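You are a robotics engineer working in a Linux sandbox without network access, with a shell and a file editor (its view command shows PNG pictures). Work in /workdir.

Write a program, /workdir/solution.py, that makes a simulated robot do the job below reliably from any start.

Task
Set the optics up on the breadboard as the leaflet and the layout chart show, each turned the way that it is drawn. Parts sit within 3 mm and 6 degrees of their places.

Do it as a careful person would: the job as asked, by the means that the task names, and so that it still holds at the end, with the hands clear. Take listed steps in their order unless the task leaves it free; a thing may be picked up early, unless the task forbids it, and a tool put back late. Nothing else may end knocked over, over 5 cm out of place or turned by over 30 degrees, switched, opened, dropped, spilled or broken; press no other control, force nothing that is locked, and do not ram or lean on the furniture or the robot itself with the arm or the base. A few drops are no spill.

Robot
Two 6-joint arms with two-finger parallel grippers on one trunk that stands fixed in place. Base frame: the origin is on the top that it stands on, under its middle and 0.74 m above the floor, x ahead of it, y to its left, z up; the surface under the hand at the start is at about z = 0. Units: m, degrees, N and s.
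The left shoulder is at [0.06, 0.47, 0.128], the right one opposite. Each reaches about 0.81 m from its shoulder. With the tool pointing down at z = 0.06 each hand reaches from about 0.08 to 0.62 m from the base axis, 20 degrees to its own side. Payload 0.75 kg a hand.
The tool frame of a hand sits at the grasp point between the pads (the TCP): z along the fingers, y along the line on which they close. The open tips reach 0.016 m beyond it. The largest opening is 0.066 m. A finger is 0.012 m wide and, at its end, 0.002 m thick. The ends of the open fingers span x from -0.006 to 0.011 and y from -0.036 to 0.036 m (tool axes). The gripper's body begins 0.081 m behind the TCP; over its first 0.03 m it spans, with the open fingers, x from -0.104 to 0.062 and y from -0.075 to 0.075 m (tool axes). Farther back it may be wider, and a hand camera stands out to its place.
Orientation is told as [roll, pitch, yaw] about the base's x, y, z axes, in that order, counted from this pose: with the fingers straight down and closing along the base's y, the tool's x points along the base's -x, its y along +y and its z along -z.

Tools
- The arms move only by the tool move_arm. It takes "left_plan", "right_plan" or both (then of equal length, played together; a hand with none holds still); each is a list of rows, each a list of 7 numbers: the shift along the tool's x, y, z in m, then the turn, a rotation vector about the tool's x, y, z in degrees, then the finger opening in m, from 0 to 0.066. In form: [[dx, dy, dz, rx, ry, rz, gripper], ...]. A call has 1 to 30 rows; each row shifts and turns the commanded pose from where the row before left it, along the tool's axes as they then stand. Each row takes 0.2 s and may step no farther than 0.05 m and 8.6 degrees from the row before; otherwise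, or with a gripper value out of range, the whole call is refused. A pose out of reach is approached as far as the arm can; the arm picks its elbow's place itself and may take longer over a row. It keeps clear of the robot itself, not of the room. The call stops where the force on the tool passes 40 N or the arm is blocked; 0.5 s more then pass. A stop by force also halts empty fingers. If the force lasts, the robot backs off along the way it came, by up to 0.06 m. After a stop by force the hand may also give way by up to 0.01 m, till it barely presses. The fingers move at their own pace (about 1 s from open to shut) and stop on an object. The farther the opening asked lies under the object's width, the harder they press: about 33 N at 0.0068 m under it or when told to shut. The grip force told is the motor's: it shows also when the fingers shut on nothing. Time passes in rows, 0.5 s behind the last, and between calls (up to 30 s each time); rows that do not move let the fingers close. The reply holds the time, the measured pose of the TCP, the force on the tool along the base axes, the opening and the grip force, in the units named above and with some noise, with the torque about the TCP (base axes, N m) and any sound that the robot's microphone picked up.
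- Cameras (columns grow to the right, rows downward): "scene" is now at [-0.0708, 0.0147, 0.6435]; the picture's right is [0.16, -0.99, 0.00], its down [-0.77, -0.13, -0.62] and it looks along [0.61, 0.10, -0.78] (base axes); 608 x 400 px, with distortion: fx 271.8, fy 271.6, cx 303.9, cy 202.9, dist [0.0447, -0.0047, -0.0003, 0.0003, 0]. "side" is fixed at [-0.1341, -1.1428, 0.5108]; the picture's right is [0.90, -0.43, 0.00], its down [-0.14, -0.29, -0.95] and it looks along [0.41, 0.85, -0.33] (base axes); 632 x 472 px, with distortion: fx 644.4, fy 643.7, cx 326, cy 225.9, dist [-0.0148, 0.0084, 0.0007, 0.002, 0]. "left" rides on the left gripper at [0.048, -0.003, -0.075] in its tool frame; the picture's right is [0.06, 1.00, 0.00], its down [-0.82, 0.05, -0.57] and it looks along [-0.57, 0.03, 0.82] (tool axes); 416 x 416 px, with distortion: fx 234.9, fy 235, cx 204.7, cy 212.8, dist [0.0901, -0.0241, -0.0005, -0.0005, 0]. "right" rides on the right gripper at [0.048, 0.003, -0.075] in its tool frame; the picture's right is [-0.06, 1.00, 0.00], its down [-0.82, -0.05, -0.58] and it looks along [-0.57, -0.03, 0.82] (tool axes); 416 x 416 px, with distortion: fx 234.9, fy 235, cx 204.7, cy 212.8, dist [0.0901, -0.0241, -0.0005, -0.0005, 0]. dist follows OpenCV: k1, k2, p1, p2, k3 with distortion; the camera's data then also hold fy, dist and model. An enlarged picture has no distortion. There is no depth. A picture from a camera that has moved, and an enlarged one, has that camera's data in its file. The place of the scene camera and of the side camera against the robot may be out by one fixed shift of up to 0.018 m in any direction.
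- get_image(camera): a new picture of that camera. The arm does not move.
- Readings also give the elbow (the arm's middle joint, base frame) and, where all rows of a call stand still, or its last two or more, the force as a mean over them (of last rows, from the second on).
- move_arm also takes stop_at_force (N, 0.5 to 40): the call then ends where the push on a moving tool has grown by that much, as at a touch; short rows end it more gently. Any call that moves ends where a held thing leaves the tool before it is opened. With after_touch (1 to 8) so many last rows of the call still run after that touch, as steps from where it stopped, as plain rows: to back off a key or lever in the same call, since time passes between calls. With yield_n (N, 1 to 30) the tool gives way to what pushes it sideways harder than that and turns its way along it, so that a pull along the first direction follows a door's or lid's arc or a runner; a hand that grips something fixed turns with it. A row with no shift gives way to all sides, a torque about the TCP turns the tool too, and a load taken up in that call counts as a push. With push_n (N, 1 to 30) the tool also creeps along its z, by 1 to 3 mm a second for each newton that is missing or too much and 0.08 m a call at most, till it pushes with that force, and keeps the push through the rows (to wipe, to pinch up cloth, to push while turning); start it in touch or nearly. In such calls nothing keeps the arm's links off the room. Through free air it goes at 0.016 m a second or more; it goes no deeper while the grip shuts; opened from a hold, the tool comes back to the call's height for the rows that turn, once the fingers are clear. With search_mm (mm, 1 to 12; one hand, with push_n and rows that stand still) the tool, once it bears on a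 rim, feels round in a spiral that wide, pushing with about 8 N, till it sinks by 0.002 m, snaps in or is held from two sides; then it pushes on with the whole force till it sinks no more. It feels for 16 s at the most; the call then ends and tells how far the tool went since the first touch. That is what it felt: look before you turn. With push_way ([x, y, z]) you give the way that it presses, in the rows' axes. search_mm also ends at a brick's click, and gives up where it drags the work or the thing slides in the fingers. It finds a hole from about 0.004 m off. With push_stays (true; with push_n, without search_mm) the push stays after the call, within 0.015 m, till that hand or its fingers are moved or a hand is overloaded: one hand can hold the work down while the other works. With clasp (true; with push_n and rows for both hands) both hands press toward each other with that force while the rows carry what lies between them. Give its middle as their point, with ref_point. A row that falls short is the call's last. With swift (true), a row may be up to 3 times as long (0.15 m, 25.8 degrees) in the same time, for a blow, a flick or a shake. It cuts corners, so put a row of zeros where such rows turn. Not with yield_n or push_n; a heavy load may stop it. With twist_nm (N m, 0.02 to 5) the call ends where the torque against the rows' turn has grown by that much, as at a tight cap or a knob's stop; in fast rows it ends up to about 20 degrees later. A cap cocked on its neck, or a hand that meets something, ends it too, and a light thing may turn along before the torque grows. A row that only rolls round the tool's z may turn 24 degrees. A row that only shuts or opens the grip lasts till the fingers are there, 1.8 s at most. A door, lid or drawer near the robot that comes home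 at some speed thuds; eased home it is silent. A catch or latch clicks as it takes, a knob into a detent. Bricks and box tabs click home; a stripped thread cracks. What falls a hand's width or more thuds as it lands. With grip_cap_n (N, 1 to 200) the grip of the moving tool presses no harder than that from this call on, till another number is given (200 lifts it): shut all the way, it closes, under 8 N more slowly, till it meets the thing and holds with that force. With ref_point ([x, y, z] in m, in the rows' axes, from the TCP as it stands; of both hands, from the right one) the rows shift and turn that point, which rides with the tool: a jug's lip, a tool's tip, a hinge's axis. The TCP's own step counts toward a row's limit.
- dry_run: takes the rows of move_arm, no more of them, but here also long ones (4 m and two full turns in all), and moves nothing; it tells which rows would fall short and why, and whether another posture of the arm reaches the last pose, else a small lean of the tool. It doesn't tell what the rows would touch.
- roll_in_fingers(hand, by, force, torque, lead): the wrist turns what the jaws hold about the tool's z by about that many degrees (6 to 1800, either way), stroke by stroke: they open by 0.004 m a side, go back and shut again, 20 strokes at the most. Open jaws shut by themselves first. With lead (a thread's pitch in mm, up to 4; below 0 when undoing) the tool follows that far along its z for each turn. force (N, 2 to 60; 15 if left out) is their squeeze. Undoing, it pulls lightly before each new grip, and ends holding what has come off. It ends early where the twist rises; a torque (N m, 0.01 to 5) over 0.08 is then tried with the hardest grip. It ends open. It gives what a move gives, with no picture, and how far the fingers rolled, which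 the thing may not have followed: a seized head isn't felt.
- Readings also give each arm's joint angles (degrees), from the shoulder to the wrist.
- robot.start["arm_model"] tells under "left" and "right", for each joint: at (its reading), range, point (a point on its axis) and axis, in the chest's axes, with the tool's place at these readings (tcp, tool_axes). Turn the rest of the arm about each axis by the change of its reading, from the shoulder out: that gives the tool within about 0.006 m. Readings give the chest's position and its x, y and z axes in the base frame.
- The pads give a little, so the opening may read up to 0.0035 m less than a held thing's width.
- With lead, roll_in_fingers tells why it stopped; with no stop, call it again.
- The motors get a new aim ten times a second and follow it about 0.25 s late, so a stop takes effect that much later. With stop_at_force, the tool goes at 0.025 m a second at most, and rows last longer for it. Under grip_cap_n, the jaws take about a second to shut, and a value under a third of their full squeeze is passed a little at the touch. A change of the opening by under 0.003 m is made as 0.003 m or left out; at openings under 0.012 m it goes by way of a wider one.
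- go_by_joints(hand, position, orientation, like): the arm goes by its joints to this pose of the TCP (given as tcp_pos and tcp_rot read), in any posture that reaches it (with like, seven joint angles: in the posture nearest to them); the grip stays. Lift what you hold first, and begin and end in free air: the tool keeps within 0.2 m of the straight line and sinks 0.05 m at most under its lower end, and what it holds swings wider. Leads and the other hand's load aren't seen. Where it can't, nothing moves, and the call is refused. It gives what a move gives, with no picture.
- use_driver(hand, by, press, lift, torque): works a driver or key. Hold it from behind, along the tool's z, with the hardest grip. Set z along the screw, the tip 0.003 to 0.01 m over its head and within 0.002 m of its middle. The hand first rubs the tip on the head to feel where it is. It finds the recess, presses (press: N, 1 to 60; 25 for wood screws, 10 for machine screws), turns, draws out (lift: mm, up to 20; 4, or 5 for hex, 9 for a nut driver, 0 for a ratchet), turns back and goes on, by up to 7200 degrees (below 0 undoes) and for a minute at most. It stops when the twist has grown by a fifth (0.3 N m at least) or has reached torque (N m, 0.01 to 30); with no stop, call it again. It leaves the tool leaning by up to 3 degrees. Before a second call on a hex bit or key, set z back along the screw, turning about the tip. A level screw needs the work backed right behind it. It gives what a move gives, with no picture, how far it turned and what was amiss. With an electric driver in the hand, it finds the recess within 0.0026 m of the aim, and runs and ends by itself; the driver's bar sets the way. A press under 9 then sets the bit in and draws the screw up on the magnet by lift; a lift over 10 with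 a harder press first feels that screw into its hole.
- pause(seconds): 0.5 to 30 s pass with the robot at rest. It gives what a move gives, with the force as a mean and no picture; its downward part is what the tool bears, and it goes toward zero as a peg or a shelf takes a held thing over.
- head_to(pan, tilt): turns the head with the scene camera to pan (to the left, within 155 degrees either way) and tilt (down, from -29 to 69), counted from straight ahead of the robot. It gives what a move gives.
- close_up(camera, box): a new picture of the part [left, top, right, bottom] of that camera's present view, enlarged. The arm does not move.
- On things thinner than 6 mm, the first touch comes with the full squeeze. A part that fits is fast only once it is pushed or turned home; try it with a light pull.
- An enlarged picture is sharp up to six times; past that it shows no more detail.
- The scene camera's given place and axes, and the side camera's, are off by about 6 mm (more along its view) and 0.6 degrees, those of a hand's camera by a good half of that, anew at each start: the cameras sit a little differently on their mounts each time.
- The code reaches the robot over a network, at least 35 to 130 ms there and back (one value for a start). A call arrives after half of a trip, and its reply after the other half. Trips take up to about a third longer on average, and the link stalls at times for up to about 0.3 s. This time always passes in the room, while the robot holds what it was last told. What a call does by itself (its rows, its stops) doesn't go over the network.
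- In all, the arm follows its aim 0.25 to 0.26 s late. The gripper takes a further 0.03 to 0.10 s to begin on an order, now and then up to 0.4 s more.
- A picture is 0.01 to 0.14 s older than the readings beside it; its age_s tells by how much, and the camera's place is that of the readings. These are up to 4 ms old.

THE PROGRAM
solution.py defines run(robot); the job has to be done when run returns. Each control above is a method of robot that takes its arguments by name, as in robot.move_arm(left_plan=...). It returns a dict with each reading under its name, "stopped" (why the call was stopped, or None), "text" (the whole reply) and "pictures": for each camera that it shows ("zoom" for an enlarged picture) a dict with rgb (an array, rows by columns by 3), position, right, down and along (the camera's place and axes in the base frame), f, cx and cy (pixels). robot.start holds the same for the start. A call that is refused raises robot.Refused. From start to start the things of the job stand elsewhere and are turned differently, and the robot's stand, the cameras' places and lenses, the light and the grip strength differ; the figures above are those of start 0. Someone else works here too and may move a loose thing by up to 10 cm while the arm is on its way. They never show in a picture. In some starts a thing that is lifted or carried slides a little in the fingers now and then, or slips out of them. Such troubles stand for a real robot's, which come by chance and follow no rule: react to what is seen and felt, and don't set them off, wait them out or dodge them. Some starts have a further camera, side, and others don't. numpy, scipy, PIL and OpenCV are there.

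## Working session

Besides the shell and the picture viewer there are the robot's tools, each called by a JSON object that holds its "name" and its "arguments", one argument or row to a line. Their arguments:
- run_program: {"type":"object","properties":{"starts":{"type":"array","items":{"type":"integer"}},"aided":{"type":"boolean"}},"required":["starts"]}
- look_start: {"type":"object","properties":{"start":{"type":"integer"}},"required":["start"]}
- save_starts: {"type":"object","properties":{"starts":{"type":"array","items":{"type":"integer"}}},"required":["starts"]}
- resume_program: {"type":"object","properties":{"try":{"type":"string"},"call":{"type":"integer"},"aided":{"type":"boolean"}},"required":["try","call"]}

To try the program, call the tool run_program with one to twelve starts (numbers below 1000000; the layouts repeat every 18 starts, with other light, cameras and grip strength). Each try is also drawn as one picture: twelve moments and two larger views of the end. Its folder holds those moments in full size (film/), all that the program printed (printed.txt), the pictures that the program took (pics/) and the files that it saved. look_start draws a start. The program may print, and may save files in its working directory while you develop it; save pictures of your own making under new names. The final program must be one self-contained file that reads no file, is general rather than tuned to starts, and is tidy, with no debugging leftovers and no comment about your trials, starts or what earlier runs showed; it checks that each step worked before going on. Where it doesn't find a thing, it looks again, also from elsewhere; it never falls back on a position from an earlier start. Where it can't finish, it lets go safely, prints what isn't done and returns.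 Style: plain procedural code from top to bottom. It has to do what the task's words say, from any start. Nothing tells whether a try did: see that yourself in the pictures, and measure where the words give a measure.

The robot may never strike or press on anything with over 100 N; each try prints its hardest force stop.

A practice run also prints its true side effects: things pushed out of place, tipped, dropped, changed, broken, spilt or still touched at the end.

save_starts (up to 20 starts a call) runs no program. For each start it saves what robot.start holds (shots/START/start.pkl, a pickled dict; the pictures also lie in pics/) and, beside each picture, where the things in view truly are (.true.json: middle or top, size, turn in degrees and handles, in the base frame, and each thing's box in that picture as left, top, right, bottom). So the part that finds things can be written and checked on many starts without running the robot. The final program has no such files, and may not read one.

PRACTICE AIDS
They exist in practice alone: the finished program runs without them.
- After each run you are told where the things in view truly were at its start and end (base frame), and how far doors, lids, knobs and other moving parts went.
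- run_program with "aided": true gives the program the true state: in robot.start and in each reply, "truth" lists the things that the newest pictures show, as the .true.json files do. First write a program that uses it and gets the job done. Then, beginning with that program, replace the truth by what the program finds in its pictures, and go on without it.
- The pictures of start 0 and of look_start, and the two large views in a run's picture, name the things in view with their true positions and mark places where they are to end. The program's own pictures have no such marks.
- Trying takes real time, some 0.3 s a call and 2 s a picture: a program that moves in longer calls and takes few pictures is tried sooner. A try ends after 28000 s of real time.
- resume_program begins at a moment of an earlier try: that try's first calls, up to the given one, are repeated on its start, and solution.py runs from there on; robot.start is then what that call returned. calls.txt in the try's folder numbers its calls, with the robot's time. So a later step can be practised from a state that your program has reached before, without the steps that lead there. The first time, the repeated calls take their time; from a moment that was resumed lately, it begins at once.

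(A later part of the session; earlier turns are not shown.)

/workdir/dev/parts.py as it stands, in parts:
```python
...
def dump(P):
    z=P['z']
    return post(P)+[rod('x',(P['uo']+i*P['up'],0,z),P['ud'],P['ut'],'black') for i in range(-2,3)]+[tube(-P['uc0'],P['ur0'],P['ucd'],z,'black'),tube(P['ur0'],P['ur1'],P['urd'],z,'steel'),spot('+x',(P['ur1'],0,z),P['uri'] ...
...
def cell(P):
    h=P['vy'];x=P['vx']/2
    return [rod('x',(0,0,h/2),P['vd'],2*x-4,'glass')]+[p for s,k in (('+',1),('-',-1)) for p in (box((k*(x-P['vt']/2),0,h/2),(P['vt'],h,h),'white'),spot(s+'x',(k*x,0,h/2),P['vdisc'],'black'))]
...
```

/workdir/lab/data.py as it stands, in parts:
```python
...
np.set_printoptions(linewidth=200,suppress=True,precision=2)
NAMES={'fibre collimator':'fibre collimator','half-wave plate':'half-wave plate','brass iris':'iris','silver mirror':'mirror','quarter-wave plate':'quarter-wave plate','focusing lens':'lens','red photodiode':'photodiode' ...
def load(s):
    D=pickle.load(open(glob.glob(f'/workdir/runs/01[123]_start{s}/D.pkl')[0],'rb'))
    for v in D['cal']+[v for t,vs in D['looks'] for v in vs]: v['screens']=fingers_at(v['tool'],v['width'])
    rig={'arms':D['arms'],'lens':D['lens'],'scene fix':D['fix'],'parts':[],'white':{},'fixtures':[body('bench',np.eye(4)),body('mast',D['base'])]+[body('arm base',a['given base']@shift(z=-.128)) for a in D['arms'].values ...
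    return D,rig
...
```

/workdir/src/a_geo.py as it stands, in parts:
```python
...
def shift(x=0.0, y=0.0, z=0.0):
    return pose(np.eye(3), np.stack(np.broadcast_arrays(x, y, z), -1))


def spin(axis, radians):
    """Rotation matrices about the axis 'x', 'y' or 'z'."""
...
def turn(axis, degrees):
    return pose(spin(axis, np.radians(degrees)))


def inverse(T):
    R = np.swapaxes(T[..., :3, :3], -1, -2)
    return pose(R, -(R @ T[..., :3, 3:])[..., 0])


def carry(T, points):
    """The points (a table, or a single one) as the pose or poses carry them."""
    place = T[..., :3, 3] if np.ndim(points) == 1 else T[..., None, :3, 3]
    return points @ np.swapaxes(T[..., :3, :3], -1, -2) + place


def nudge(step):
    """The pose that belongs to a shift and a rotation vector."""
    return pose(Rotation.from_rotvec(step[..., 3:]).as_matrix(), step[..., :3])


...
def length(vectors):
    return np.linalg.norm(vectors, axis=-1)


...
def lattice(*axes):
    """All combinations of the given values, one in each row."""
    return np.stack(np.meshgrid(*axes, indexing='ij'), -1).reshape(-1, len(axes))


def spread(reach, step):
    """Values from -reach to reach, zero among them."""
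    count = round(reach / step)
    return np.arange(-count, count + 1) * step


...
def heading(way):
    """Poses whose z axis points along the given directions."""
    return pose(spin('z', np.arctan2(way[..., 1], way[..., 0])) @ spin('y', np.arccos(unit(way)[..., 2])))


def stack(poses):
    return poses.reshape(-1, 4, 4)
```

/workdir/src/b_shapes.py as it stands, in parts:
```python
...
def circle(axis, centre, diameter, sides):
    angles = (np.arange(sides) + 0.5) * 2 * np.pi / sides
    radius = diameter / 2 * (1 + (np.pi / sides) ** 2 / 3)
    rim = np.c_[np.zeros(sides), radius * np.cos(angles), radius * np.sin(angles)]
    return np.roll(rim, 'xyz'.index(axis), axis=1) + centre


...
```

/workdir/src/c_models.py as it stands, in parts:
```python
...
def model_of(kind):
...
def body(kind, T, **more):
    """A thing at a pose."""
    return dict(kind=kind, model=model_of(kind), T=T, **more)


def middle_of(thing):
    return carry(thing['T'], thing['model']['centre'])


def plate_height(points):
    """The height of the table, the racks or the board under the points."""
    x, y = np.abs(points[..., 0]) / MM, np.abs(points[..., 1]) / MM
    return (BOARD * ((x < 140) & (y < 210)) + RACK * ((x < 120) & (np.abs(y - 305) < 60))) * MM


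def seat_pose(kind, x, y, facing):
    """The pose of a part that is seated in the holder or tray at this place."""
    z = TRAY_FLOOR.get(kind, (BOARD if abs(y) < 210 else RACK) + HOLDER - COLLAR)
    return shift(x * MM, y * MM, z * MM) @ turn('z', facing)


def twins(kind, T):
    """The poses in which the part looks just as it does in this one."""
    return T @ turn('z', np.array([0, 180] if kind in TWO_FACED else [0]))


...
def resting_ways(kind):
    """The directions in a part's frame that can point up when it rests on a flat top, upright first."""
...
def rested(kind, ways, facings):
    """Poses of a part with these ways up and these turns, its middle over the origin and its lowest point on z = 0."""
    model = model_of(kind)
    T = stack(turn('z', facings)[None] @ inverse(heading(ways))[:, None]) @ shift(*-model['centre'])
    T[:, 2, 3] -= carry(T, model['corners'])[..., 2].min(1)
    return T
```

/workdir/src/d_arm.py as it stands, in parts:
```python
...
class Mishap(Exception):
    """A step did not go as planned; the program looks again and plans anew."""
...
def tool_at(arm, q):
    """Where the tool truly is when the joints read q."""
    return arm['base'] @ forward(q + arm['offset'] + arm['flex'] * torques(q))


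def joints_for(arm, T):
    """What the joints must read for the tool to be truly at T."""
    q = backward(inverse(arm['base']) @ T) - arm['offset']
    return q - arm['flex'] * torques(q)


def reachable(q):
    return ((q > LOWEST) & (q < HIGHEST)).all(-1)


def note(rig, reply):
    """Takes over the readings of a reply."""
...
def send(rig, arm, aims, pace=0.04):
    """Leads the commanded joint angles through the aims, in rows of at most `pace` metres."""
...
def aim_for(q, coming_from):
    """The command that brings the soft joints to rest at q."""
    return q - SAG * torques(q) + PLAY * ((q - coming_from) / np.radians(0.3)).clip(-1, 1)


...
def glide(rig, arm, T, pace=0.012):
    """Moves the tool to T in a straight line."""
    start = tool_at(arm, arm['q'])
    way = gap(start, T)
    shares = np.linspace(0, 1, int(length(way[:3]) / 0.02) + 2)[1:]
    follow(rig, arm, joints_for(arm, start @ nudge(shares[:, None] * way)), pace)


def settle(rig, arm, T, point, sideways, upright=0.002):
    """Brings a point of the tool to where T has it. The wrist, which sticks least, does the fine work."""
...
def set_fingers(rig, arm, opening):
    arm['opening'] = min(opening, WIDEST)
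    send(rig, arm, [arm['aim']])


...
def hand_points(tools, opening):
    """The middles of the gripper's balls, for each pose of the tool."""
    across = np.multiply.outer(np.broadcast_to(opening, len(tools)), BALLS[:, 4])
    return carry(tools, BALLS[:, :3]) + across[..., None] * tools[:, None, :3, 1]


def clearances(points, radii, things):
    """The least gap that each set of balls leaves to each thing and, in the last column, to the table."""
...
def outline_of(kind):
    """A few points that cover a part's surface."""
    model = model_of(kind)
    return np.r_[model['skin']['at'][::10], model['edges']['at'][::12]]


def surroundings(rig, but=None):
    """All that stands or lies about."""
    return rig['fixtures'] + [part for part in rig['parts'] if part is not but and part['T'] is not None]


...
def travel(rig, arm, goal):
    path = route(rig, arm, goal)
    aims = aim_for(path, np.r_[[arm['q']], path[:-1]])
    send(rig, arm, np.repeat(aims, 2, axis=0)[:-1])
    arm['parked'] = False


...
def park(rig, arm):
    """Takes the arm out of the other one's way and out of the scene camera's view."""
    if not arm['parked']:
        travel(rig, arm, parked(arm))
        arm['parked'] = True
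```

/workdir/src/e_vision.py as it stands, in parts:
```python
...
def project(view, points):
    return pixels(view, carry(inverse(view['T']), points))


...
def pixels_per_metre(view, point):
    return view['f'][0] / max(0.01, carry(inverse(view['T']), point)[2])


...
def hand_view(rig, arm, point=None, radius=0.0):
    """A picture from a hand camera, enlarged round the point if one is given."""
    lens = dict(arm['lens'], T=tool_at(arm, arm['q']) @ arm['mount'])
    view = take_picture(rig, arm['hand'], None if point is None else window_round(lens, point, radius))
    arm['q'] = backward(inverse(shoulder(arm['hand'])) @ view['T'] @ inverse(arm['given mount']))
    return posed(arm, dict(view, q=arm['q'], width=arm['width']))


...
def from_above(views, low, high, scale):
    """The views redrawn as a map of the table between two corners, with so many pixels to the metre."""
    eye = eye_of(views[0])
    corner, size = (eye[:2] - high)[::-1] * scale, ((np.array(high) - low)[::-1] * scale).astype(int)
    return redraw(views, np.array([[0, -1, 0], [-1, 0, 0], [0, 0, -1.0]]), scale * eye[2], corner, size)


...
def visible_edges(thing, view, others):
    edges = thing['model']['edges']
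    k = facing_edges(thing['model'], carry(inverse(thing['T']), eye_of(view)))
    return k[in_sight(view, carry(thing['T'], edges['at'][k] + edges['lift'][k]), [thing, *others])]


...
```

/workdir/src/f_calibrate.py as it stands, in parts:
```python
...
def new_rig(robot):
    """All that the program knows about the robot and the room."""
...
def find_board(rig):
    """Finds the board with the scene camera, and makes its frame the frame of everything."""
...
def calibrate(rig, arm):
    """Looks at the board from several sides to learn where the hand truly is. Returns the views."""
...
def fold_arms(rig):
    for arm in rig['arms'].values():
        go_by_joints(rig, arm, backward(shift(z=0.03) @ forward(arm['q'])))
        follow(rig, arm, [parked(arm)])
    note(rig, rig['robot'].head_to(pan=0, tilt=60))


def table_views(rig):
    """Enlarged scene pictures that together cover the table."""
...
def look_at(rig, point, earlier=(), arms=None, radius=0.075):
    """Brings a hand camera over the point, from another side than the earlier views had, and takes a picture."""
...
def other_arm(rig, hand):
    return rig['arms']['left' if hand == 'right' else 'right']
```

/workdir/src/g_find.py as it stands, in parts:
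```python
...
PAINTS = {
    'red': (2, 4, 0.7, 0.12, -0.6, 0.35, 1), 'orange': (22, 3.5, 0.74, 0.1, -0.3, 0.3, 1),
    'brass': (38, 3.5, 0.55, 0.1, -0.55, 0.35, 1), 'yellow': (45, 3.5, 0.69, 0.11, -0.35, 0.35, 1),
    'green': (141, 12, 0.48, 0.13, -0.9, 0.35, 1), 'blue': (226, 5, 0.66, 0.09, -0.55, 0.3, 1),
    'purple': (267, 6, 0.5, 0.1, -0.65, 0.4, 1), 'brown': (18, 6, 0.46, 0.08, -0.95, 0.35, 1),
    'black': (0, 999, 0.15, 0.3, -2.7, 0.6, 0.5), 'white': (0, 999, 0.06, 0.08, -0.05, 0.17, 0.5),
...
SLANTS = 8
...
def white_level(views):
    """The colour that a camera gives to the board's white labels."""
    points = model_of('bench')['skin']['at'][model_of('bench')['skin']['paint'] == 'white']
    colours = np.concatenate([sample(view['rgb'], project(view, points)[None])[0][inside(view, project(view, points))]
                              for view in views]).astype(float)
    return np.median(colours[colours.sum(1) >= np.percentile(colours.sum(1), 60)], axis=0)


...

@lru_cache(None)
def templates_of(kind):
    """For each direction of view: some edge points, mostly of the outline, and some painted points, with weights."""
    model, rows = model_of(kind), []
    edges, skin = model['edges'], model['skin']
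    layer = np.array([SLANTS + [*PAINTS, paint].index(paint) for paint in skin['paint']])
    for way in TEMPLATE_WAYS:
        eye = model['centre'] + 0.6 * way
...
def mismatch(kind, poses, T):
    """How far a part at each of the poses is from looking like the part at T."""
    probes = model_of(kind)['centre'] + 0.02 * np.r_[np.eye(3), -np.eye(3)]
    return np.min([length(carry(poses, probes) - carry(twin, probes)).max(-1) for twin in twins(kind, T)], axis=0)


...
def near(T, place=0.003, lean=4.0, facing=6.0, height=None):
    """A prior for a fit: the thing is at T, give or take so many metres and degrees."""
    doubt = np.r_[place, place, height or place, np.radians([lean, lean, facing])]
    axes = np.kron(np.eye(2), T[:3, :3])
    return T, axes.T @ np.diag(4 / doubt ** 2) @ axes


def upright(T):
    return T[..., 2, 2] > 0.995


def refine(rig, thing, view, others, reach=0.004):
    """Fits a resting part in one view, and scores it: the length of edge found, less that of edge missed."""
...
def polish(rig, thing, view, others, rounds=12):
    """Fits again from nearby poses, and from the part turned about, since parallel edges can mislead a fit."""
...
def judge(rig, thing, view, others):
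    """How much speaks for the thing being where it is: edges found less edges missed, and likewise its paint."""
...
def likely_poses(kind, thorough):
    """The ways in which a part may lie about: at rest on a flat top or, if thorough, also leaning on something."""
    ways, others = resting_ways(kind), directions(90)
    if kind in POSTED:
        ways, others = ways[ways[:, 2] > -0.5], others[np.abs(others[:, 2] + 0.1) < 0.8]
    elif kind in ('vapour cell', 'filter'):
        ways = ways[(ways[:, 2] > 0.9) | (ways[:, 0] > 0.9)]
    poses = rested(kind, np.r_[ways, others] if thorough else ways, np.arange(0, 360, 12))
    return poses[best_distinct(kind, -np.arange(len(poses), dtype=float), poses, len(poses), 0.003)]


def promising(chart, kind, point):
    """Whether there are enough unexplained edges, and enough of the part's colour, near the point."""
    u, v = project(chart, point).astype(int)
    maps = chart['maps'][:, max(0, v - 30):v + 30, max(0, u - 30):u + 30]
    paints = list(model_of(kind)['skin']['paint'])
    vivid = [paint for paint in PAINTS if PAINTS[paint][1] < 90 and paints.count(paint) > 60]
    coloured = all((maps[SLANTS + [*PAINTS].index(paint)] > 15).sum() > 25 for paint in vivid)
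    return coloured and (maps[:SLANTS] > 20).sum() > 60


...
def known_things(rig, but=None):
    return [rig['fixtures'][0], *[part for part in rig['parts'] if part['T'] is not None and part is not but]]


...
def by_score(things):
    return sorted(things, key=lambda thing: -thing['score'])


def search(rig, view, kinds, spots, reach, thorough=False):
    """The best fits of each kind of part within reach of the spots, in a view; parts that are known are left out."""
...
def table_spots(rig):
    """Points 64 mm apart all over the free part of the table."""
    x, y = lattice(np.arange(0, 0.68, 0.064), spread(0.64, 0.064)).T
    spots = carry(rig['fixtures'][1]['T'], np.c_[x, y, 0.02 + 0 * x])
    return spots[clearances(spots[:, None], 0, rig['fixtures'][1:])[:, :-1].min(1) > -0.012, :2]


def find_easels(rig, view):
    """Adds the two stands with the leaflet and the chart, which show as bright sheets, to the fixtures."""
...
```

View /workdir/start0/pics/000_scene.png

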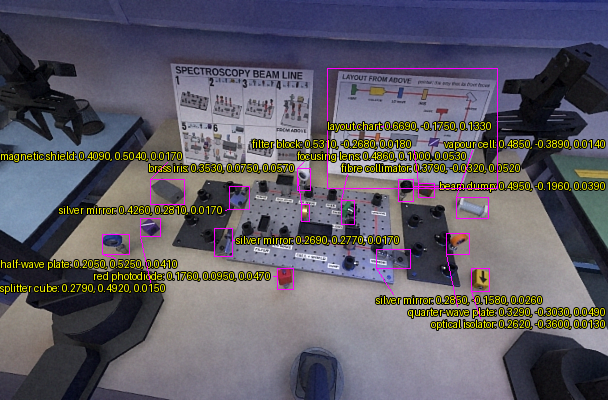

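```bash
cd /workdir
cat > src/h_survey.py <<'E'
from g_find import *


# ------------------------------------------------------------------------------- keeping track of the parts

def lost_kinds(rig):
    return [*dict.fromkeys(part['kind'] for part in rig['parts'] if part['T'] is None)]


def weigh(rig, thing, views):
    """Fits a part to several views at once, and gives it the mean of its scores in them."""
    known = known_things(rig)
    prior = near(thing['T'], 0.005, 0.7, 10, 0.003) if upright(thing['T']) else near(thing['T'], 0.006, 8, 10, 0.006)
    thing = fit(thing, views, known, np.geomspace(9, 1.5, 6), prior)
    return dict(thing, score=np.mean([judge(rig, thing, view, known) for view in views]))


def beyond_doubt(fits, views):
    """Whether the best fit is good, and clearly better than every different one."""
    best = fits[0]
    rivals = [thing['score'] for thing in fits if length(middle_of(thing) - middle_of(best)) < 0.03
              and (thing['kind'] != best['kind'] or mismatch(best['kind'], thing['T'], best['T']) > 0.012)]
    seen_enough = len(views) > 1 or (upright(best['T']) and best['kind'] != 'beam dump')
    return seen_enough and best['share'] > 0.45 and best['score'] > max([70, *np.multiply(rivals, 1.15)])


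def examine(rig, lead):
    """Takes a close look, from up to three sides, at what seems to be a part. A part found there becomes known."""
    point, views, fits = middle_of(lead), [], [lead]
    while len(views) < 3:
        view = look_at(rig, point, views)
        if view is None:
            break
        views.append(view)
        puzzled = len(views) > 1 and fits[0]['share'] < 0.45
        kinds = lost_kinds(rig) if puzzled else [fits[0]['kind']]
        fits = fits[:5] + search(rig, view, kinds, point[None, :2], 0.024, puzzled)[:6]
        fits = by_score(weigh(rig, thing, views) for thing in fits)
        if beyond_doubt(fits, views) or (len(views) > 1 and fits[0]['share'] < 0.25):
            break
        if fits[0]['share'] > 0.3:
            point = middle_of(fits[0])
    if views and fits[0]['share'] > 0.36 and fits[0]['score'] > 50:
        part = next(part for part in rig['parts'] if part['T'] is None and part['kind'] == fits[0]['kind'])
        part.update(T=fits[0]['T'], views=views[-2:], mark=None)


def follow_leads(rig, leads, least):
    """Examines the best leads for each kind of part that is still missing."""
    tried = []
    for lead in leads:
        kind, point = lead['kind'], middle_of(lead)
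        same = [middle_of(other) for other in tried if other['kind'] == kind]
        fresh = all(length(point - other) > 0.025 for other in same + [*map(middle_of, known_things(rig)[1:])])
        if kind in lost_kinds(rig) and fresh and lead['score'] > least and len(same) < (5 if kind == 'mirror' else 2):
            tried.append(lead)
            examine(rig, lead)


def table_map(rig):
    """The whole table as the scene camera shows it with the arms out of the way."""
    for arm in rig['arms'].values():
        park(rig, arm)
    return from_above(table_views(rig), (-0.45, -0.8), (0.5, 0.8), 1600)


def survey(rig, view):
    """Finds the parts whose places are not known: in the map of the table, and then by looking round with the hands."""
    spots = table_spots(rig)
    vivid = [kind for kind in lost_kinds(rig) if vivid_paints(kind)]
    follow_leads(rig, search(rig, view, vivid, spots, 0.032), 15)
    follow_leads(rig, search(rig, view, lost_kinds(rig), spots, 0.032), 25)
    for y, x in lattice((-0.1, 0.1, -0.32, 0.32, -0.52, 0.52), (0.1, -0.1)):
        wide = look_at(rig, np.array([x, y, 0.06]), radius=1.0) if lost_kinds(rig) else None
        if wide is not None:
            nearby = spots[length(spots - (x, y)) < 0.17]
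            follow_leads(rig, search(rig, wide, lost_kinds(rig), nearby, 0.032), 30)
    if lost_kinds(rig):
        follow_leads(rig, search(rig, view, lost_kinds(rig), spots, 0.032, True), 15)
E
python - <<'E'
import re
p='/workdir/src/g_find.py';s=open(p).read()
s=s.replace('''def promising(chart, kind, point):''','''@lru_cache(None)
def vivid_paints(kind):
    paints = list(model_of(kind)['skin']['paint'])
    return [paint for paint in PAINTS if PAINTS[paint][1] < 90 and paints.count(paint) > 60]


def promising(chart, kind, point):''')
s=s.replace('''    paints = list(model_of(kind)['skin']['paint'])
    vivid = [paint for paint in PAINTS if PAINTS[paint][1] < 90 and paints.count(paint) > 60]
    coloured = all((maps[SLANTS + [*PAINTS].index(paint)] > 15).sum() > 25 for paint in vivid)''','''    coloured = all((maps[SLANTS + [*PAINTS].index(paint)] > 15).sum() > 25 for paint in vivid_paints(kind))''')
open(p,'w').write(s)
E
cat > src/i_plan.py <<'E'
from h_survey import *


# ------------------------------------------------------------------------------------------------- planning

GOALS = [dict(kind=kind, T=seat_pose(kind, x, y, facing), step=number)
         for number, step in enumerate(STEPS) for kind, x, y, facing in step]
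STAND_BACK, LIFT = 0.055, 0.035


def pinches(kind):
    """Where a part may be pinched: the middle between the pads, the line of closing, the width, and a cost."""
    X, Y, Z = np.eye(3)
    slanted = [(degrees, spin('x', np.radians(degrees)) @ Y) for degrees in (0, 22, -22, 45, -45)]
    if kind in RINGS:
        return [((x, 0, 62), line, 37.1, abs(x) / 12 + abs(degrees) / 90)
                for x in (0, 3, -3) for degrees, line in slanted]
    if kind == 'beam dump':
        return [((-1, 0, 62), line, 30.8, abs(degrees) / 90) for degrees, line in slanted] + [
            ((0.5, 0, 62), X, 32.7, 0.7)]
    if kind == 'fibre collimator':
        return [((0, 0, z), Y, 34, 0) for z in (62, 68)] + [((0, y, 74), X, 12, 0.8) for y in (-12, 12)]
    if kind == 'photodiode':
        return [((x, 0, z), Y, 30, (x != -2) / 5) for x in (-2, -6, 2) for z in (62, 70)] + [
            ((-2, y, 77), X, 20, 0.6) for y in (-9, 0, 9)]
    if kind == 'mirror':
        posts = [((0, 0, 34), spin('z', np.radians(degrees)) @ X, 12.4, 1) for degrees in range(0, 180, 30)]
        return [((-10, 0, z), Y, 38, abs(z - 66) / 30) for z in (56, 64, 72)] + [
            ((-6.15, -side * 14, 62 + side * 13), X, 16.7, 0.7) for side in (1, -1)] + [
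            ((-11.5, side * 12, 62 + side * 12), X, 27.5, 1.2) for side in (1, -1)] + [
            ((-10, side * 14, 62), Z, 40, 0.5) for side in (1, -1)] + posts
    if kind == 'vapour cell':
        return [((0, 0, 13.5), line, 24.8, 0) for line in (Y, Z)]
    size = {'isolator': (46, 26, 26), 'splitter cube': (30, 30, 30), 'filter': (16, 36, 36),
            'shield': (82.6, 40.4, 32.8)}[kind]
    costs = {'isolator': (1, 0, 0), 'filter': (0.6, 0, 0)}.get(kind, (0, 0, 0))
    return [((0, 0, size[2] / 2) + side * 0.22 * size[j] * np.eye(3)[j], np.eye(3)[i], size[i], costs[i] + (j == 0) / 9)
            for i in range(3) for j in range(3) for side in (1, -1) if j != i and size[i] < 55]


@lru_cache(None)
def grasps_of(kind):
    """Poses of the tool in a part's frame, each with the width between the pads and a cost."""
    around, flip, depth = lattice(np.arange(0, 360, 15), (0, 180), (3, 7)).T
    ways = turn('x', 90) @ turn('y', around) @ turn('z', flip) @ shift(z=depth * MM) @ shift(*-FINGERTIP)
    middle, line, width, cost = [np.array(column, float) for column in zip(*pinches(kind))]
    tools = stack((shift(*middle.T * MM) @ heading(line))[:, None] @ ways)
    widths, costs = np.repeat(width * MM, len(ways)), np.add.outer(cost, (depth < 5) * 0.15).ravel()
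    part = [body(kind, np.eye(4))]
    shut = clearances(hand_points(tools, widths), BALLS[:, 3], part)[:, 0] > -0.0012
    coming = np.min([clearances(hand_points(tools @ shift(z=-back), widths + 0.008), BALLS[:, 3], part)[:, 0]
                     for back in (0, 0.008, 0.016, 0.024, 0.035)], axis=0) > 0.002
    return tools[shut & coming], widths[shut & coming], costs[shut & coming]


def seat_depth(kind, T):
    """How deep a part at T sits in a holder or a tray, or over the cell."""
    seats = [seat_pose(kind, x, y, 0) for x, y, *_ in HOLDERS] if kind in POSTED else [
        goal['T'] for goal in GOALS if goal['kind'] == kind]
    if T[2, 2] < 0.98 or length(np.array(seats)[:, :3, 3] - T[:3, 3]).min() > 0.009:
        return 0.0
    return MM * (COLLAR if kind in POSTED else 27 if kind == 'shield' else 6)


def in_place(part, goal):
    """Whether the part is where the goal wants it."""
    if part['T'] is None or part['kind'] != goal['kind']:
        return False
    miss = gap(twins(goal['kind'], goal['T']), part['T'])
    return bool(((length(miss[:, :3]) < 0.003) & (length(miss[:, 3:]) < np.radians(4))).any())


def installed(part):
    return any(in_place(part, goal) for goal in GOALS)


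def way_out(kind, T, things):
    """Shifts that take a part off its place: straight up, or first sideways from under something."""
    depth = seat_depth(kind, T)
    if depth or upright(T):
        return np.array([[0, 0, (depth + LIFT) / 2], [0, 0, depth + LIFT]])
    reach, angle, rise = lattice((0.008, 0.016, 0.026, 0.04), np.radians(np.arange(0, 360, 20)), (0.003, 0.012)).T
    first = np.r_[[[0, 0, 0.012]], np.c_[reach * np.cos(angle), reach * np.sin(angle), rise]]
    last = first * (1, 1, 0) + (0, 0, LIFT + 0.025)
    shares = np.linspace(0.2, 1, 5)[:, None, None]
    shifts = np.r_[shares * first, first + shares * (last - first)]
    points = carry(T, outline_of(kind)) + shifts.reshape(-1, 1, 3)
    room = clearances(points, 0, things).min(1).reshape(len(shifts), -1)
    best = ((0.002 - room).clip(0).sum(0) + 0.15 * length(first[:, :2])).argmin()
    return np.array([first[best], last[best]])


def hand_room(tools, opening, way, things):
    """For each pose of the tool: the gap that the hand leaves to each thing as it comes and as it lifts the part."""
    room = clearances(hand_points(tools, opening), BALLS[:, 3], things)
    moved = [(tools @ shift(z=-back), back) for back in (0.01, 0.025, STAND_BACK)]
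    moved += [(shift(*step) @ tools, length(step)) for step in (way[0] / 2, way[0], way.mean(0), way[1])]
    for poses, away in moved:
        room = np.minimum(room, clearances(hand_points(poses, opening), BALLS[:, 3], things) - 0.06 * away)
    return room


def holder_rests(rig, part, goal):
    """Poses in the free holders, other than those that wait for a part of this kind in a later step."""
    taken = [other['T'][:2, 3] for other in surroundings(rig, part) if seat_depth(other['kind'], other['T'])]
    taken += [other['T'][:2, 3] for other in GOALS if other['kind'] == part['kind'] and other is not goal]
    return np.concatenate([seat_pose(part['kind'], x, y, np.arange(0, 360, 20)) for x, y, *_ in HOLDERS
                           if all(length(place - (x * MM, y * MM)) > 0.01 for place in taken)])


def flat_rests(rig, part, ways):
    """Poses with these ways up at the roomiest level spots across the table."""
    spots = np.c_[lattice(spread(0.24, 0.01), spread(0.5, 0.01))]
    rim = np.r_[circle('z', 0, 0.045 if part['kind'] in ('isolator', 'splitter cube', 'filter') else 0.09, 8), [[0] * 3]]
    level = plate_height(spots[:, None] + rim[:, :2])
    points = np.c_[spots, level.max(1) + 0.04][:, None] + rim
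    room = clearances(points, 0, surroundings(rig, part))[:, :-1].min(1) * (np.ptp(level, axis=1) == 0)
    room -= 0.05 * np.abs(spots[:, 0] + 0.05)
    zones = np.digitize(spots[:, 1], (-0.25, -0.05, 0.05, 0.25)) * 2 + (spots[:, 0] > -0.14)
    best = [np.where(zones == zone, room, -1).argmax() for zone in np.unique(zones)]
    places = np.array([[*spots[i], level[i, 0]] for i in best if room[i] > 0.008]).reshape(-1, 3)
    return stack(shift(*places.T)[:, None] @ rested(part['kind'], ways, np.arange(0, 360, 30)))


def reach_costs(rig, poses, tools):
    """What it costs each arm to hold a part at each pose with each grasp, judged by tilt and by the joints' limits."""
    steep = -poses[:, 2, :3] @ tools[:, :3, 2].T
    i, j = np.nonzero(steep > 0.48)
    costs = np.full((len(poses), len(HANDS), len(tools)), np.inf, 'f4')
    for side, arm in enumerate(rig['arms'].values()):
        q = joints_for(arm, poses[i] @ tools[j])
        spare = np.minimum(q - LOWEST, HIGHEST - q).min(1)
        strain = (1 - spare / 0.3).clip(0) ** 2 + 1.5 * (1 - steep[i, j]) + 6 * (0.7 - steep[i, j]).clip(0)
        costs[i, side, j] = np.where(spare > 0.03, strain, np.inf)
    return costs


def crowding(rig, part, T, tools, widths, costs):
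    """Adds to the costs of one pose what its surroundings mean for each grasp; tells which part would have to go."""
    things, kind = surroundings(rig, part), part['kind']
    j = np.flatnonzero(np.isfinite(costs).any(0))
    way = way_out(kind, T, things)
    room = hand_room(T @ tools[j], widths[j] + 0.008, way, things)
    if T is not part['T']:
        own = clearances(carry(shift(z=np.array([0, 0.02, 0.04, 0.06])) @ T, outline_of(kind)), 0, things).min(0)
        beneath = [thing['kind'] == 'bench' or (thing['kind'], kind) == ('vapour cell', 'shield') for thing in things]
        room = np.minimum(room, np.where(beneath + [True], FAR, own))
    toll = np.array([np.inf if 'views' not in thing else 30 if installed(thing) else 6 for thing in things] + [np.inf])
    care = np.array([0.012 if thing['kind'] in POSTED and upright(thing['T']) else 0.007 for thing in things] + [0.005])
    extra = np.where(room < 0.0012, toll, 2.5 * (1 - room / care).clip(0) ** 2).sum(1)
    for side, arm in enumerate(rig['arms'].values()):
        for hover in (T @ tools[j] @ shift(z=-STAND_BACK), shift(*way[1]) @ T @ tools[j]):
            costs[side, j] += np.where(reachable(joints_for(arm, hover)), extra / 2, np.inf)
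    return {grasp: things[least] for grasp, least, gaps in zip(j, room.argmin(1), room)
            if gaps[least] < 0.0012 and least < len(things)}


def cheapest_chain(costs, tolls, ends, first):
    """The cheapest chain of (hold, pose) from the first holds to one of the ends, and its cost."""
    to_go = np.where(ends, tolls, np.inf)
    for _ in range(4):
        holding = (costs + to_go[:, None]).min(0)
        to_go = np.where(ends, tolls, tolls + (costs + holding).min(1))
    chain, total = [], (first + holding).min()
    while np.isfinite(total) and not (chain and ends[chain[-1][1]]):
        hold = ((costs[chain[-1][1]] if chain else first) + holding).argmin()
        chain.append((hold, (costs[:, hold] + to_go).argmin()))
    return chain, total


def plan(rig, part, goal, arm=None):
    """The next move that takes a part toward its goal or, without a goal, to a place out of the way.

    A move names the arm, its grasp and where it sets the part down, and a part that has to go first, if any.
    If an arm is given, it holds the part already.
    """
    kind, (tools, widths, grasp_costs) = part['kind'], grasps_of(part['kind'])
    if arm:
        tools, widths, grasp_costs = np.r_[[inverse(arm['grip'])], tools], np.r_[arm['width'], widths], np.r_[0, grasp_costs]
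    ways = resting_ways(kind)
    rests = holder_rests(rig, part, goal) if kind in POSTED else flat_rests(rig, part, ways[:1])
    others = flat_rests(rig, part, ways[1:][ways[1:, 2] > -0.5 - (kind not in POSTED)])
    poses = np.r_[[part['T']], twins(kind, goal['T']) if goal else np.zeros((0, 4, 4)), rests, others]
    number, targets = np.arange(len(poses)), len(poses) - len(rests) - len(others)
    aside = (np.abs(poses[:, :2, 3]) > (0.18, 0.24)).any(1) & (length(poses[:, :3, 3] - part['T'][:3, 3]) > 0.06)
    ends = (number > 0) & (number < targets) if goal else aside & (number < targets + len(rests))
    tolls = np.where(number == 0, np.inf, np.where(number < targets + len(rests), 2.0, 3.0))
    costs, blockers = np.full((len(poses), len(HANDS), len(tools)), np.inf, 'f4'), {}
    for low, high, enough in ((0, targets, 4.5), (targets, targets + len(rests), 9), (len(poses) - len(others), None, 0)):
        costs[low:high] = reach_costs(rig, poses[low:high], tools) + grasp_costs / 2
        if low == 0 and arm:
            costs[0], blockers[0] = np.inf, {}
            costs[0, [*HANDS].index(arm['hand']), 0] = 0
        elif low == 0:
            blockers[0] = crowding(rig, part, part['T'], tools, widths, costs[0])
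        while True:
            flat = costs.reshape(len(poses), -1)
            chain, total = cheapest_chain(flat, tolls, ends, flat[0])
            unchecked = {i for _, i in chain} - set(blockers)
            if not unchecked:
                break
            for i in unchecked:
                blockers[i] = crowding(rig, part, poses[i], tools, widths, costs[i])
        if total < enough:
            break
    if not chain:
        return dict(cost=np.inf)
    side, grasp = divmod(chain[0][0], len(tools))
    in_the_way = [blockers[i].get(hold % len(tools)) for (hold, after), before in zip(chain, [0] + [i for _, i in chain])
                  for i in (before, after)]
    return dict(cost=total, part=part, arm=[*rig['arms'].values()][side], grasp=tools[grasp], width=widths[grasp],
                T=poses[chain[0][1]], blocker=next((thing for thing in in_the_way if thing), None), moves=len(chain))
E
cat > lab/p1.py <<'E'
from data import *
from i_plan import *
def setup(s):
    D,rig=load(s);M=from_above(D['tiles'],(-.45,-.8),(.5,.8),1600);G=pickle.load(open(f'gt{s}.pkl','rb'));find_easels(rig,M)
    rig['parts']=[body(k,T,views=[]) for k,T,q in G];return rig
def main(s):
    rig=setup(s);out=[];t0=time.time()
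    for goal in GOALS:
        log=[]
        for n in range(8):
            if any(in_place(p,goal) for p in rig['parts']): break
            t=time.time();m=min((plan(rig,p,goal) for p in rig['parts'] if p['kind']==goal['kind'] and not installed(p)),key=lambda m:m['cost'])
            if m['cost']==np.inf: log.append('FAIL');break
            for d in range(3):
                if m.get('blocker'): log.append('blk:'+m['blocker']['kind'][:4]);m=plan(rig,m['blocker'],None)
            if m['cost']==np.inf: log.append('FAILb');break
            a=m['part']['T']@m['grasp'];b=m['T']@m['grasp']
            log.append(f"{m['arm']['hand'][0]}{m['cost']:.1f}/{m['moves']} {np.degrees(np.arccos(-a[2,2])):.0f}>{np.degrees(np.arccos(-b[2,2])):.0f}"+(f" {time.time()-t:.0f}s" if time.time()-t>5 else ''));m['part']['T']=m['T']
        out.append(goal['kind'][:4]+' '+','.join(log))
    print(s,round(time.time()-t0),' | '.join(out),flush=True)
if __name__=='__main__':
    for s in sys.argv[1:]: main(int(s))
E
cd lab; export OMP_NUM_THREADS=1 OPENBLAS_NUM_THREADS=1; python -c "
from data import *
from i_plan import *
print({g['kind']:len(grasps_of(g['kind'])[0]) for g in GOALS})"; timeout 500 python p1.py 0
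```

```text
{'iris': 1115, 'half-wave plate': 1153, 'isolator': 1152, 'fibre collimator': 240, 'lens': 1153, 'photodiode': 596, 'mirror': 550, 'quarter-wave plate': 1153, 'filter': 1152, 'vapour cell': 192, 'beam dump': 466, 'splitter cube': 1152, 'shield': 768}Traceback (most recent call last):
  File "/workdir/lab/p1.py", line 22, in <module>
    for s in sys.argv[1:]: main(int(s))
                           ~~~~^^^^^^^^
  File "/workdir/lab/p1.py", line 12, in main
    t=time.time();m=min((plan(rig,p,goal) for p in rig['parts'] if p['kind']==goal['kind'] and not installed(p)),key=lambda m:m['cost'])
                    ~~~^^^^^^^^^^^^^^^^^^^^^^^^^^^^^^^^^^^^^^^^^^^^^^^^^^^^^^^^^^^^^^^^^^^^^^^^^^^^^^^^^^^^^^^^^^^^^^^^^^^^^^^^^^^^^^^^^
  File "/workdir/lab/p1.py", line 12, in <genexpr>
    t=time.time();m=min((plan(rig,p,goal) for p in rig['parts'] if p['kind']==goal['kind'] and not installed(p)),key=lambda m:m['cost'])
                         ~~~~^^^^^^^^^^^^
  File "/workdir/src/i_plan.py", line 181, in plan
    rests = holder_rests(rig, part, goal) if kind in POSTED else flat_rests(rig, part, ways[:1])
            ~~~~~~~~~~~~^^^^^^^^^^^^^^^^^
  File "/workdir/src/i_plan.py", line 105, in holder_rests
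    taken = [other['T'][:2, 3] for other in surroundings(rig, part) if seat_depth(other['kind'], other['T'])]
                                                                       ~~~~~~~~~~^^^^^^^^^^^^^^^^^^^^^^^^^^^
  File "/workdir/src/i_plan.py", line 60, in seat_depth
    if T[2, 2] < 0.98 or length(np.array(seats)[:, :3, 3] - T[:3, 3]).min() > 0.009:
                                ~~~~~~~~~~~~~~~^^^^^^^^^^
IndexError: too many indices for array: array is 1-dimensional, but 3 were indexed
```

```bash
cd /workdir; python - <<'E'
p='/workdir/src/d_arm.py';s=open(p).read()
s=s.replace('''def surroundings(rig, but=None):
    """All that stands or lies about."""
    return rig['fixtures'] + [part for part in rig['parts'] if part is not but and part['T'] is not None]
''','''def known_parts(rig, but=None):
    return [part for part in rig['parts'] if part is not but and part['T'] is not None]


def surroundings(rig, but=None):
    """All that stands or lies about."""
    return rig['fixtures'] + known_parts(rig, but)
''')
open(p,'w').write(s)
p='/workdir/src/g_find.py';s=open(p).read()
s=s.replace('''    return [rig['fixtures'][0], *[part for part in rig['parts'] if part['T'] is not None and part is not but]]''','''    return [rig['fixtures'][0], *known_parts(rig, but)]''')
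open(p,'w').write(s)
p='/workdir/src/h_survey.py';s=open(p).read()
s=s.replace("known_things(rig)[1:]","known_parts(rig)")
open(p,'w').write(s)
p='/workdir/src/i_plan.py';s=open(p).read()
s=s.replace("for other in surroundings(rig, part) if seat_depth","for other in known_parts(rig, part) if seat_depth")
open(p,'w').write(s)
E
cd lab; export OMP_NUM_THREADS=1 OPENBLAS_NUM_THREADS=1; (timeout 500 python p1.py 0 & timeout 500 python p1.py 3; wait)
```

```text
0 48 iris l2.5/1 22>22 | half blk:lens,l2.1/1 15>15,l2.1/1 15>15 | isol r4.0/2 0>0,l2.0/1 0>0 | fibr l2.1/1 15>15 | lens l2.4/1 30>30 | phot r2.2/1 0>0 | mirr r6.8/2 11>7 10s,r3.7/1 53>45 9s | mirr l7.8/2 18>38 5s,l3.8/1 45>45 | quar r2.4/1 30>30 | filt r4.0/2 0>0,l2.0/1 0>0 | mirr l7.5/2 10>17 16s,l3.7/1 53>45 | vapo r2.6/1 15>15 | beam r2.0/1 0>0 | spli l2.1/1 15>15 | shie l2.0/1 1>0
3 52 iris r2.4/1 30>30 | half l2.1/1 15>15 | isol r4.0/2 0>0,l2.0/1 0>0 | fibr r4.1/2 0>0,l2.1/1 15>15 | lens l2.4/1 30>30 | phot l2.9/1 45>45 | mirr l7.1/2 6>7 21s,r3.8/1 53>45 18s | mirr l8.1/2 45>38,r3.6/1 45>45 | quar l2.9/1 28>26 | filt r2.9/1 45>45 | mirr blk:phot,r2.0/1 0>0,r8.9/2 18>17,l3.7/1 53>45 | vapo r2.6/1 15>15 | beam l2.0/1 1>0 | spli l2.1/1 15>15 | shie l2.1/1 15>15
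```

```bash
cd /workdir; cat > src/j_act.py <<'E'
from i_plan import *


# ------------------------------------------------------------------------------------- picking and placing

def tool_now(arm):
    return tool_at(arm, arm['q'])


def still_view(rig, arm, point, radius):
    note(rig, rig['robot'].pause(seconds=0.5))
    return hand_view(rig, arm, point, radius)


def creep(rig, arm, step, pace=0.006):
    """Shifts the tool by a short step, and keeps the trim that its command has."""
    here = tool_now(arm)
    shares = np.linspace(0, 1, int(length(step) / 0.01) + 2)[1:]
    path = joints_for(arm, shift(*np.outer(step, shares)) @ here) - joints_for(arm, here)
    send(rig, arm, arm['aim'] + path, pace)


def look_again(rig, arm, part):
    """Finds a resting part in the picture of the hand that hovers near it, or gives it up as lost."""
    others = known_things(rig, part)
    view = still_view(rig, arm, middle_of(part), 0.06)
    seen = refine(rig, part, view, others, 0.003)
    if seen['share'] < 0.5:
        seen = polish(rig, seen, view, others)
    if seen['share'] < 0.4:
        spot, part['T'] = middle_of(part)[None, :2], None
        seen = by_score([seen, *search(rig, view, [part['kind']], spot, 0.03, True)])[0]
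    found = seen['share'] > 0.3 and seen['score'] > 40
    part.update(T=seen['T'] if found else None, mark=None)
    TRACE('look', view, seen, others)
    if not found:
        raise Mishap(f"the {part['kind']} is not where it was")


def measure_grip(rig, arm, view):
    """Finds how the part sits between the fingers."""
    part, tool = arm['held'], view['tool']
    about_tips = tool @ shift(*FINGERTIP)
    axes = np.kron(np.eye(2), arm['grip'][:3, :3])

    def fitted(step):
        T = about_tips @ nudge(np.array(step, float)) @ inverse(about_tips) @ tool @ arm['grip']
        doubt = np.r_[0.003, 0.003, 0.003, np.radians([3, 8, 3])]
        scale = pixels_per_metre(view, middle_of(part) * 0 + about_tips[:3, 3])
        thing = fit(dict(part, T=T), [view], [], np.geomspace(0.003 * scale, 2, 9), (T, axes.T @ np.diag(4 / doubt ** 2) @ axes))
        return dict(thing, score=judge(rig, thing, view, []))

    seen = fitted([0] * 6)
    if seen['share'] < 0.6:
        tries = [fitted((x, 0, z, 0, a, 0)) for x, z, a in lattice((-0.004, 0, 0.004), (-0.003, 0.003), spread(0.3, 0.15))]
        seen = by_score([seen, *tries])[0]
    TRACE('grip', view, seen, [], gap(arm['grip'], inverse(tool) @ seen['T']))
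    if seen['share'] > 0.25:
        arm['grip'] = inverse(tool) @ seen['T']


def bench_drift(rig, view, point, hidden_by):
    """The small shift by which the bench near a point shows elsewhere than the arm's calibration expects."""
    about = np.eye(6)
    about[:3, 3:] = np.cross(np.eye(3), point).T
    stiffness = about.T @ np.diag(4 / np.r_[0.002, 0.002, 0.001, np.radians([0.2] * 3)] ** 2) @ about
    reaches = np.geomspace(0.003 * pixels_per_metre(view, point), 2, 6)
    bench = fit(body('bench', np.eye(4)), [view], hidden_by, reaches, (np.eye(4), stiffness))
    drift = carry(bench['T'], point) - point
    TRACE('bench', view, bench, hidden_by, np.r_[drift, 0, 0, 0])
    return shift(*drift * (bench['share'] > 0.2))


def check_held(arm):
    if arm['width'] < 0.004:
        part, arm['held'] = arm['held'], None
        part['T'] = None
        raise Mishap(f"the {part['kind']} has slipped out of the fingers")


def safe_opening(rig, part, tool, width):
    """The opening that leaves the most room, to the part on the inside and to its neighbours on the outside."""
    margins = np.array([0.011, 0.009, 0.007, 0.0055, 0.004, 0.003])
    openings = np.minimum(width + 2 * margins, WIDEST)
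    tools = np.repeat([tool], len(margins), axis=0)
    room = hand_room(tools, openings, np.zeros((2, 3)), surroundings(rig, part))[:, :-1].min(1)
    return openings[np.minimum(room + 0.0015, margins).argmax()]


def pick(rig, move):
    part, arm, grasp = move['part'], move['arm'], move['grasp']
    park(rig, other_arm(rig, arm['hand']))
    expected, arm['opening'] = part['T'], WIDEST
    travel(rig, arm, joints_for(arm, expected @ grasp @ shift(z=-STAND_BACK)))
    look_again(rig, arm, part)
    part['T'] = min(twins(part['kind'], part['T']), key=lambda T: length(gap(expected, T)[3:]))
    if mismatch(part['kind'], expected, part['T']) > 0.007:
        raise Mishap(f"the {part['kind']} has moved")
    target = part['T'] @ grasp
    way = way_out(part['kind'], part['T'], surroundings(rig, part))
    set_fingers(rig, arm, safe_opening(rig, part, target, move['width']))
    for back, tolerance in ((0.028, 0.002), (0, 0.0012)):
        glide(rig, arm, target @ shift(z=-back))
        ok = settle(rig, arm, target @ shift(z=-back), FINGERTIP, tolerance)
        TRACE('settle', ok, gap(target @ shift(z=-back), tool_now(arm)))
    set_fingers(rig, arm, 0)
    TRACE('shut', round(arm['width'] - move['width'], 4))
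    if not -0.006 < arm['width'] - move['width'] < 0.003:
        let_go(rig, arm, move['width'] + 0.012)
        raise Mishap(f"the fingers missed the {part['kind']}")
    here = tool_now(arm)
    off_centre = carry(inverse(here), carry(target, FINGERTIP))[1]
    arm.update(held=part, grip=shift(y=-off_centre) @ inverse(here) @ part['T'])
    for step in way:
        glide(rig, arm, shift(*step) @ here)
    check_held(arm)
    measure_grip(rig, arm, still_view(rig, arm, carry(tool_now(arm) @ arm['grip'], part['model']['centre']), 0.055))


def let_go(rig, arm, opening):
    """Eases the arm, opens the fingers and draws them back."""
    send(rig, arm, [aim_for(arm['q'], arm['q'])])
    set_fingers(rig, arm, opening)
    arm['held'] = None
    glide(rig, arm, tool_now(arm) @ shift(z=-STAND_BACK))


def line_up(rig, arm, T, height):
    """Holds the part just over its place, checking by sight how it sits in the fingers and where the place is."""
    part, drift = arm['held'], np.eye(4)
    for count in range(4):
        view = still_view(rig, arm, T[:3, 3] + (0, 0, height + part['model']['centre'][2] / 2), 0.07)
        check_held(arm)
        measure_grip(rig, arm, view)
        carried = dict(part, T=view['tool'] @ arm['grip'])
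        if seat_depth(part['kind'], T):
            drift = bench_drift(rig, view, T[:3, 3] + (0, 0, height), [carried, *known_parts(rig, part)])
        over = drift @ shift(z=height) @ T
        miss = gap(over, carried['T'])
        TRACE('miss', miss)
        if length(miss[:2]) < 0.0008 and abs(miss[2]) < 0.0025 and length(miss[3:]) < np.radians(2.5):
            break
        if length(miss[:3]) > 0.003 or length(miss[3:]) > np.radians(2):
            glide(rig, arm, over @ inverse(arm['grip']))
        settle(rig, arm, over @ inverse(arm['grip']), arm['grip'][:3, 3], 0.0005)
    return drift @ T


def place(rig, arm, T):
    part = arm['held']
    depth = seat_depth(part['kind'], T)
    travel(rig, arm, joints_for(arm, shift(z=depth + LIFT) @ T @ inverse(arm['grip'])))
    for attempt in range(4):
        seat = line_up(rig, arm, T, depth + 0.006)
        for _ in range(4):
            above = (tool_now(arm) @ arm['grip'])[2, 3] - seat[2, 3]
            creep(rig, arm, np.array([0, 0, -min(above + 0.003, 0.013)]))
            left = (tool_now(arm) @ arm['grip'])[2, 3] - seat[2, 3]
            TRACE('down', gap(seat, tool_now(arm) @ arm['grip']))
            if left < 0.001 or above - left < 0.002:
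                break
        if left < 0.003 or not depth:
            break
        glide(rig, arm, shift(z=depth + 0.012) @ seat @ inverse(arm['grip']))
    else:
        raise Mishap(f"the {part['kind']} does not go in")
    part.update(T=T, mark=None)
    let_go(rig, arm, safe_opening(rig, part, tool_now(arm), arm['width'] + 0.001))
    look_again(rig, arm, part)
    TRACE('placed', gap(T, part['T']))


def next_move(rig, goal):
    """The best move toward the goal; if a part is in the way of that, a move that clears it away."""
    parts = [part for part in known_parts(rig) if part['kind'] == goal['kind'] and not installed(part)]
    if not parts:
        raise Mishap(f"no {goal['kind']} is in sight")
    move = min((plan(rig, part, goal) for part in parts), key=lambda move: move['cost'])
    for _ in range(3):
        if move.get('blocker'):
            move, goal = plan(rig, move['blocker'], None), None
    if move['cost'] == np.inf or move['blocker']:
        raise Mishap('no way to move it was found')
    return move, goal


def carry_on(rig, arm, goal):
    """Sets the part in the hand down at its goal or on the way there."""
    move = plan(rig, arm['held'], goal, arm)
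    if move['cost'] == np.inf:
        raise Mishap(f"the {arm['held']['kind']} cannot be set down")
    TRACE('carry', move)
    place(rig, arm, move['T'])


def install(rig, goal):
    for _ in range(10):
        try:
            for arm in rig['arms'].values():
                if arm['held']:
                    carry_on(rig, arm, goal if arm['held']['kind'] == goal['kind'] else None)
            if any(in_place(part, goal) for part in rig['parts']):
                return True
            SNAP(rig)
            if lost_kinds(rig):
                survey(rig, table_map(rig))
            move, toward = next_move(rig, goal)
            TRACE('move', move)
            pick(rig, move)
            carry_on(rig, move['arm'], toward)
        except Mishap as trouble:
            print(f"Trouble with the {goal['kind']}: {trouble}.")
    return False


def get_bearings(rig):
    fold_arms(rig)
    find_board(rig)
    view = table_map(rig)
    rig['white']['scene'] = white_level([view])
    find_easels(rig, view)
    for hand, arm in rig['arms'].items():
        rig['white'][hand] = white_level(calibrate(rig, arm))
        park(rig, arm)
    rig['parts'] = [body(goal['kind'], None) for goal in GOALS]
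    survey(rig, view)
E
cat > lab/harness.py <<'E'
"""dev only: logging proxy, traces, snapshots"""
import sys,time,pickle,os,builtins,traceback,json; sys.path.insert(0,'/workdir/src')
import numpy as np, cv2
np.set_printoptions(linewidth=200,suppress=True,precision=1)
S=dict(calls=0,t=0,n=0,t0=time.time(),log=None,rig=None)
def log(*a):
    if S['log'] is None: S['log']=open('log.txt','w')
    print(f"[{S['calls']} {time.time()-S['t0']:.0f}s]",*a,file=S['log'],flush=True)
def mm(g): return np.r_[g[:3]*1e3,np.degrees(g[3:])]
class Proxy:
    def __init__(s,r): s.r=r;s.start=r.start;s.Refused=r.Refused
    def __getattr__(s,name):
        f=getattr(s.r,name)
        def call(**k):
            S['calls']+=1
            try: out=f(**k)
            except s.r.Refused as e:
                S['calls']-=1;log('REFUSED',name,e);raise
            S['last']=out
            odd=[l for l in out['text'].split('\n') if not l.startswith(('time_s','left_','right_','chest','head pan')) and l.strip()]
            if name not in('get_image','close_up') and (out['stopped'] or odd):
                key=' '.join(odd)[:300]
                if out['stopped'] or key!=S.get('odd'): log('TEXT',name,out['stopped'],key)
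                S['odd']=key
            return out
        return call
def slim(x):
    if isinstance(x,dict): return {k:slim(v) for k,v in x.items() if k not in('model','slopes','robot')}
    if isinstance(x,list): return [slim(v) for v in x]
    return x
def fat(x):
    import c_models
    if isinstance(x,dict):
        for v in list(x.values()): fat(v)
        if 'kind' in x: x['model']=c_models.model_of(x['kind'])
    if isinstance(x,list):
        for v in x: fat(v)
    return x
def SNAP(rig):
    pickle.dump(slim(rig),open(f"snap{S['calls']}.pkl",'wb'));log('SNAP')
def TRACE(what,*a):
    import e_vision as V
    if what in('look','grip','bench','exam'):
        view,thing,others=a[:3];S['n']+=1
        img=view['rgb'].copy();k=V.visible_edges(thing,view,list(others))
        for u,v in np.round(V.project(view,V.carry(thing['T'],thing['model']['edges']['at'][k]))).astype(int): img[v:v+1,u:u+1]=(0,255,0)
        os.makedirs('dbg',exist_ok=True);name=f"dbg/{S['calls']:04d}_{what}"
        cv2.imwrite(name+'.jpg',img[...,::-1],[cv2.IMWRITE_JPEG_QUALITY,92]);pickle.dump(slim(dict(view={k:v for k,v in view.items() if k!='rgb'},thing={k:v for k,v in thing.items() if k!='views'},others=[dict(kind=o['kind'],T=o['T']) for o in others])),open(name+'.pkl','wb'))
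        log(what,thing['kind'],f"share {thing['share']:.2f} score {thing.get('score',0):.0f}",*[mm(x) for x in a[3:]])
    elif what in('move','carry'):
        m=a[0];p=m['part'];t=lambda T:round(np.degrees(np.arccos(np.clip(-(T@m['grasp'])[2,2],-1,1))))
        log(what.upper(),p['kind'],m['arm']['hand'],f"cost {m['cost']:.1f}/{m['moves']} w{m['width']*1e3:.0f} tilt {t(p['T'])}>{t(m['T'])} from",p['T'][:3,3]*1e3,f"up{p['T'][2,2]:.2f} to",m['T'][:3,3]*1e3,f"up{m['T'][2,2]:.2f}")
    else: log(what,*[mm(x) if isinstance(x,np.ndarray) and x.shape==(6,) else x for x in a])
builtins.TRACE,builtins.SNAP=TRACE,SNAP
def tee():
    p=builtins.print
    def pr(*a,**k):
        if 'file' not in k: log('PRINT',*a)
        p(*a,**k)
    builtins.print=pr
E
cat > solution.py <<'E'
import sys; sys.path.insert(0,'/workdir/lab')
from harness import *
from j_act import *
def run(robot):
    tee();rig=new_rig(Proxy(robot))
    get_bearings(rig)
    log('lost',lost_kinds(rig))
    for goal in GOALS[:4]:
        install(rig,goal)
    for arm in rig['arms'].values(): park(rig,arm)
    SNAP(rig)
E
python - <<'E'
p='/workdir/src/h_survey.py';s=open(p).read()
s=s.replace("""    if views and fits[0]['share'] > 0.36""","""    if views: TRACE('exam', views[-1], fits[0], known_things(rig), np.r_[middle_of(fits[0]), np.radians([len(views), fits[0]['T'][2, 2], lead['score']])])
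    if views and fits[0]['share'] > 0.36""")
open(p,'w').write(s)
E
```

```text
(no output)
```

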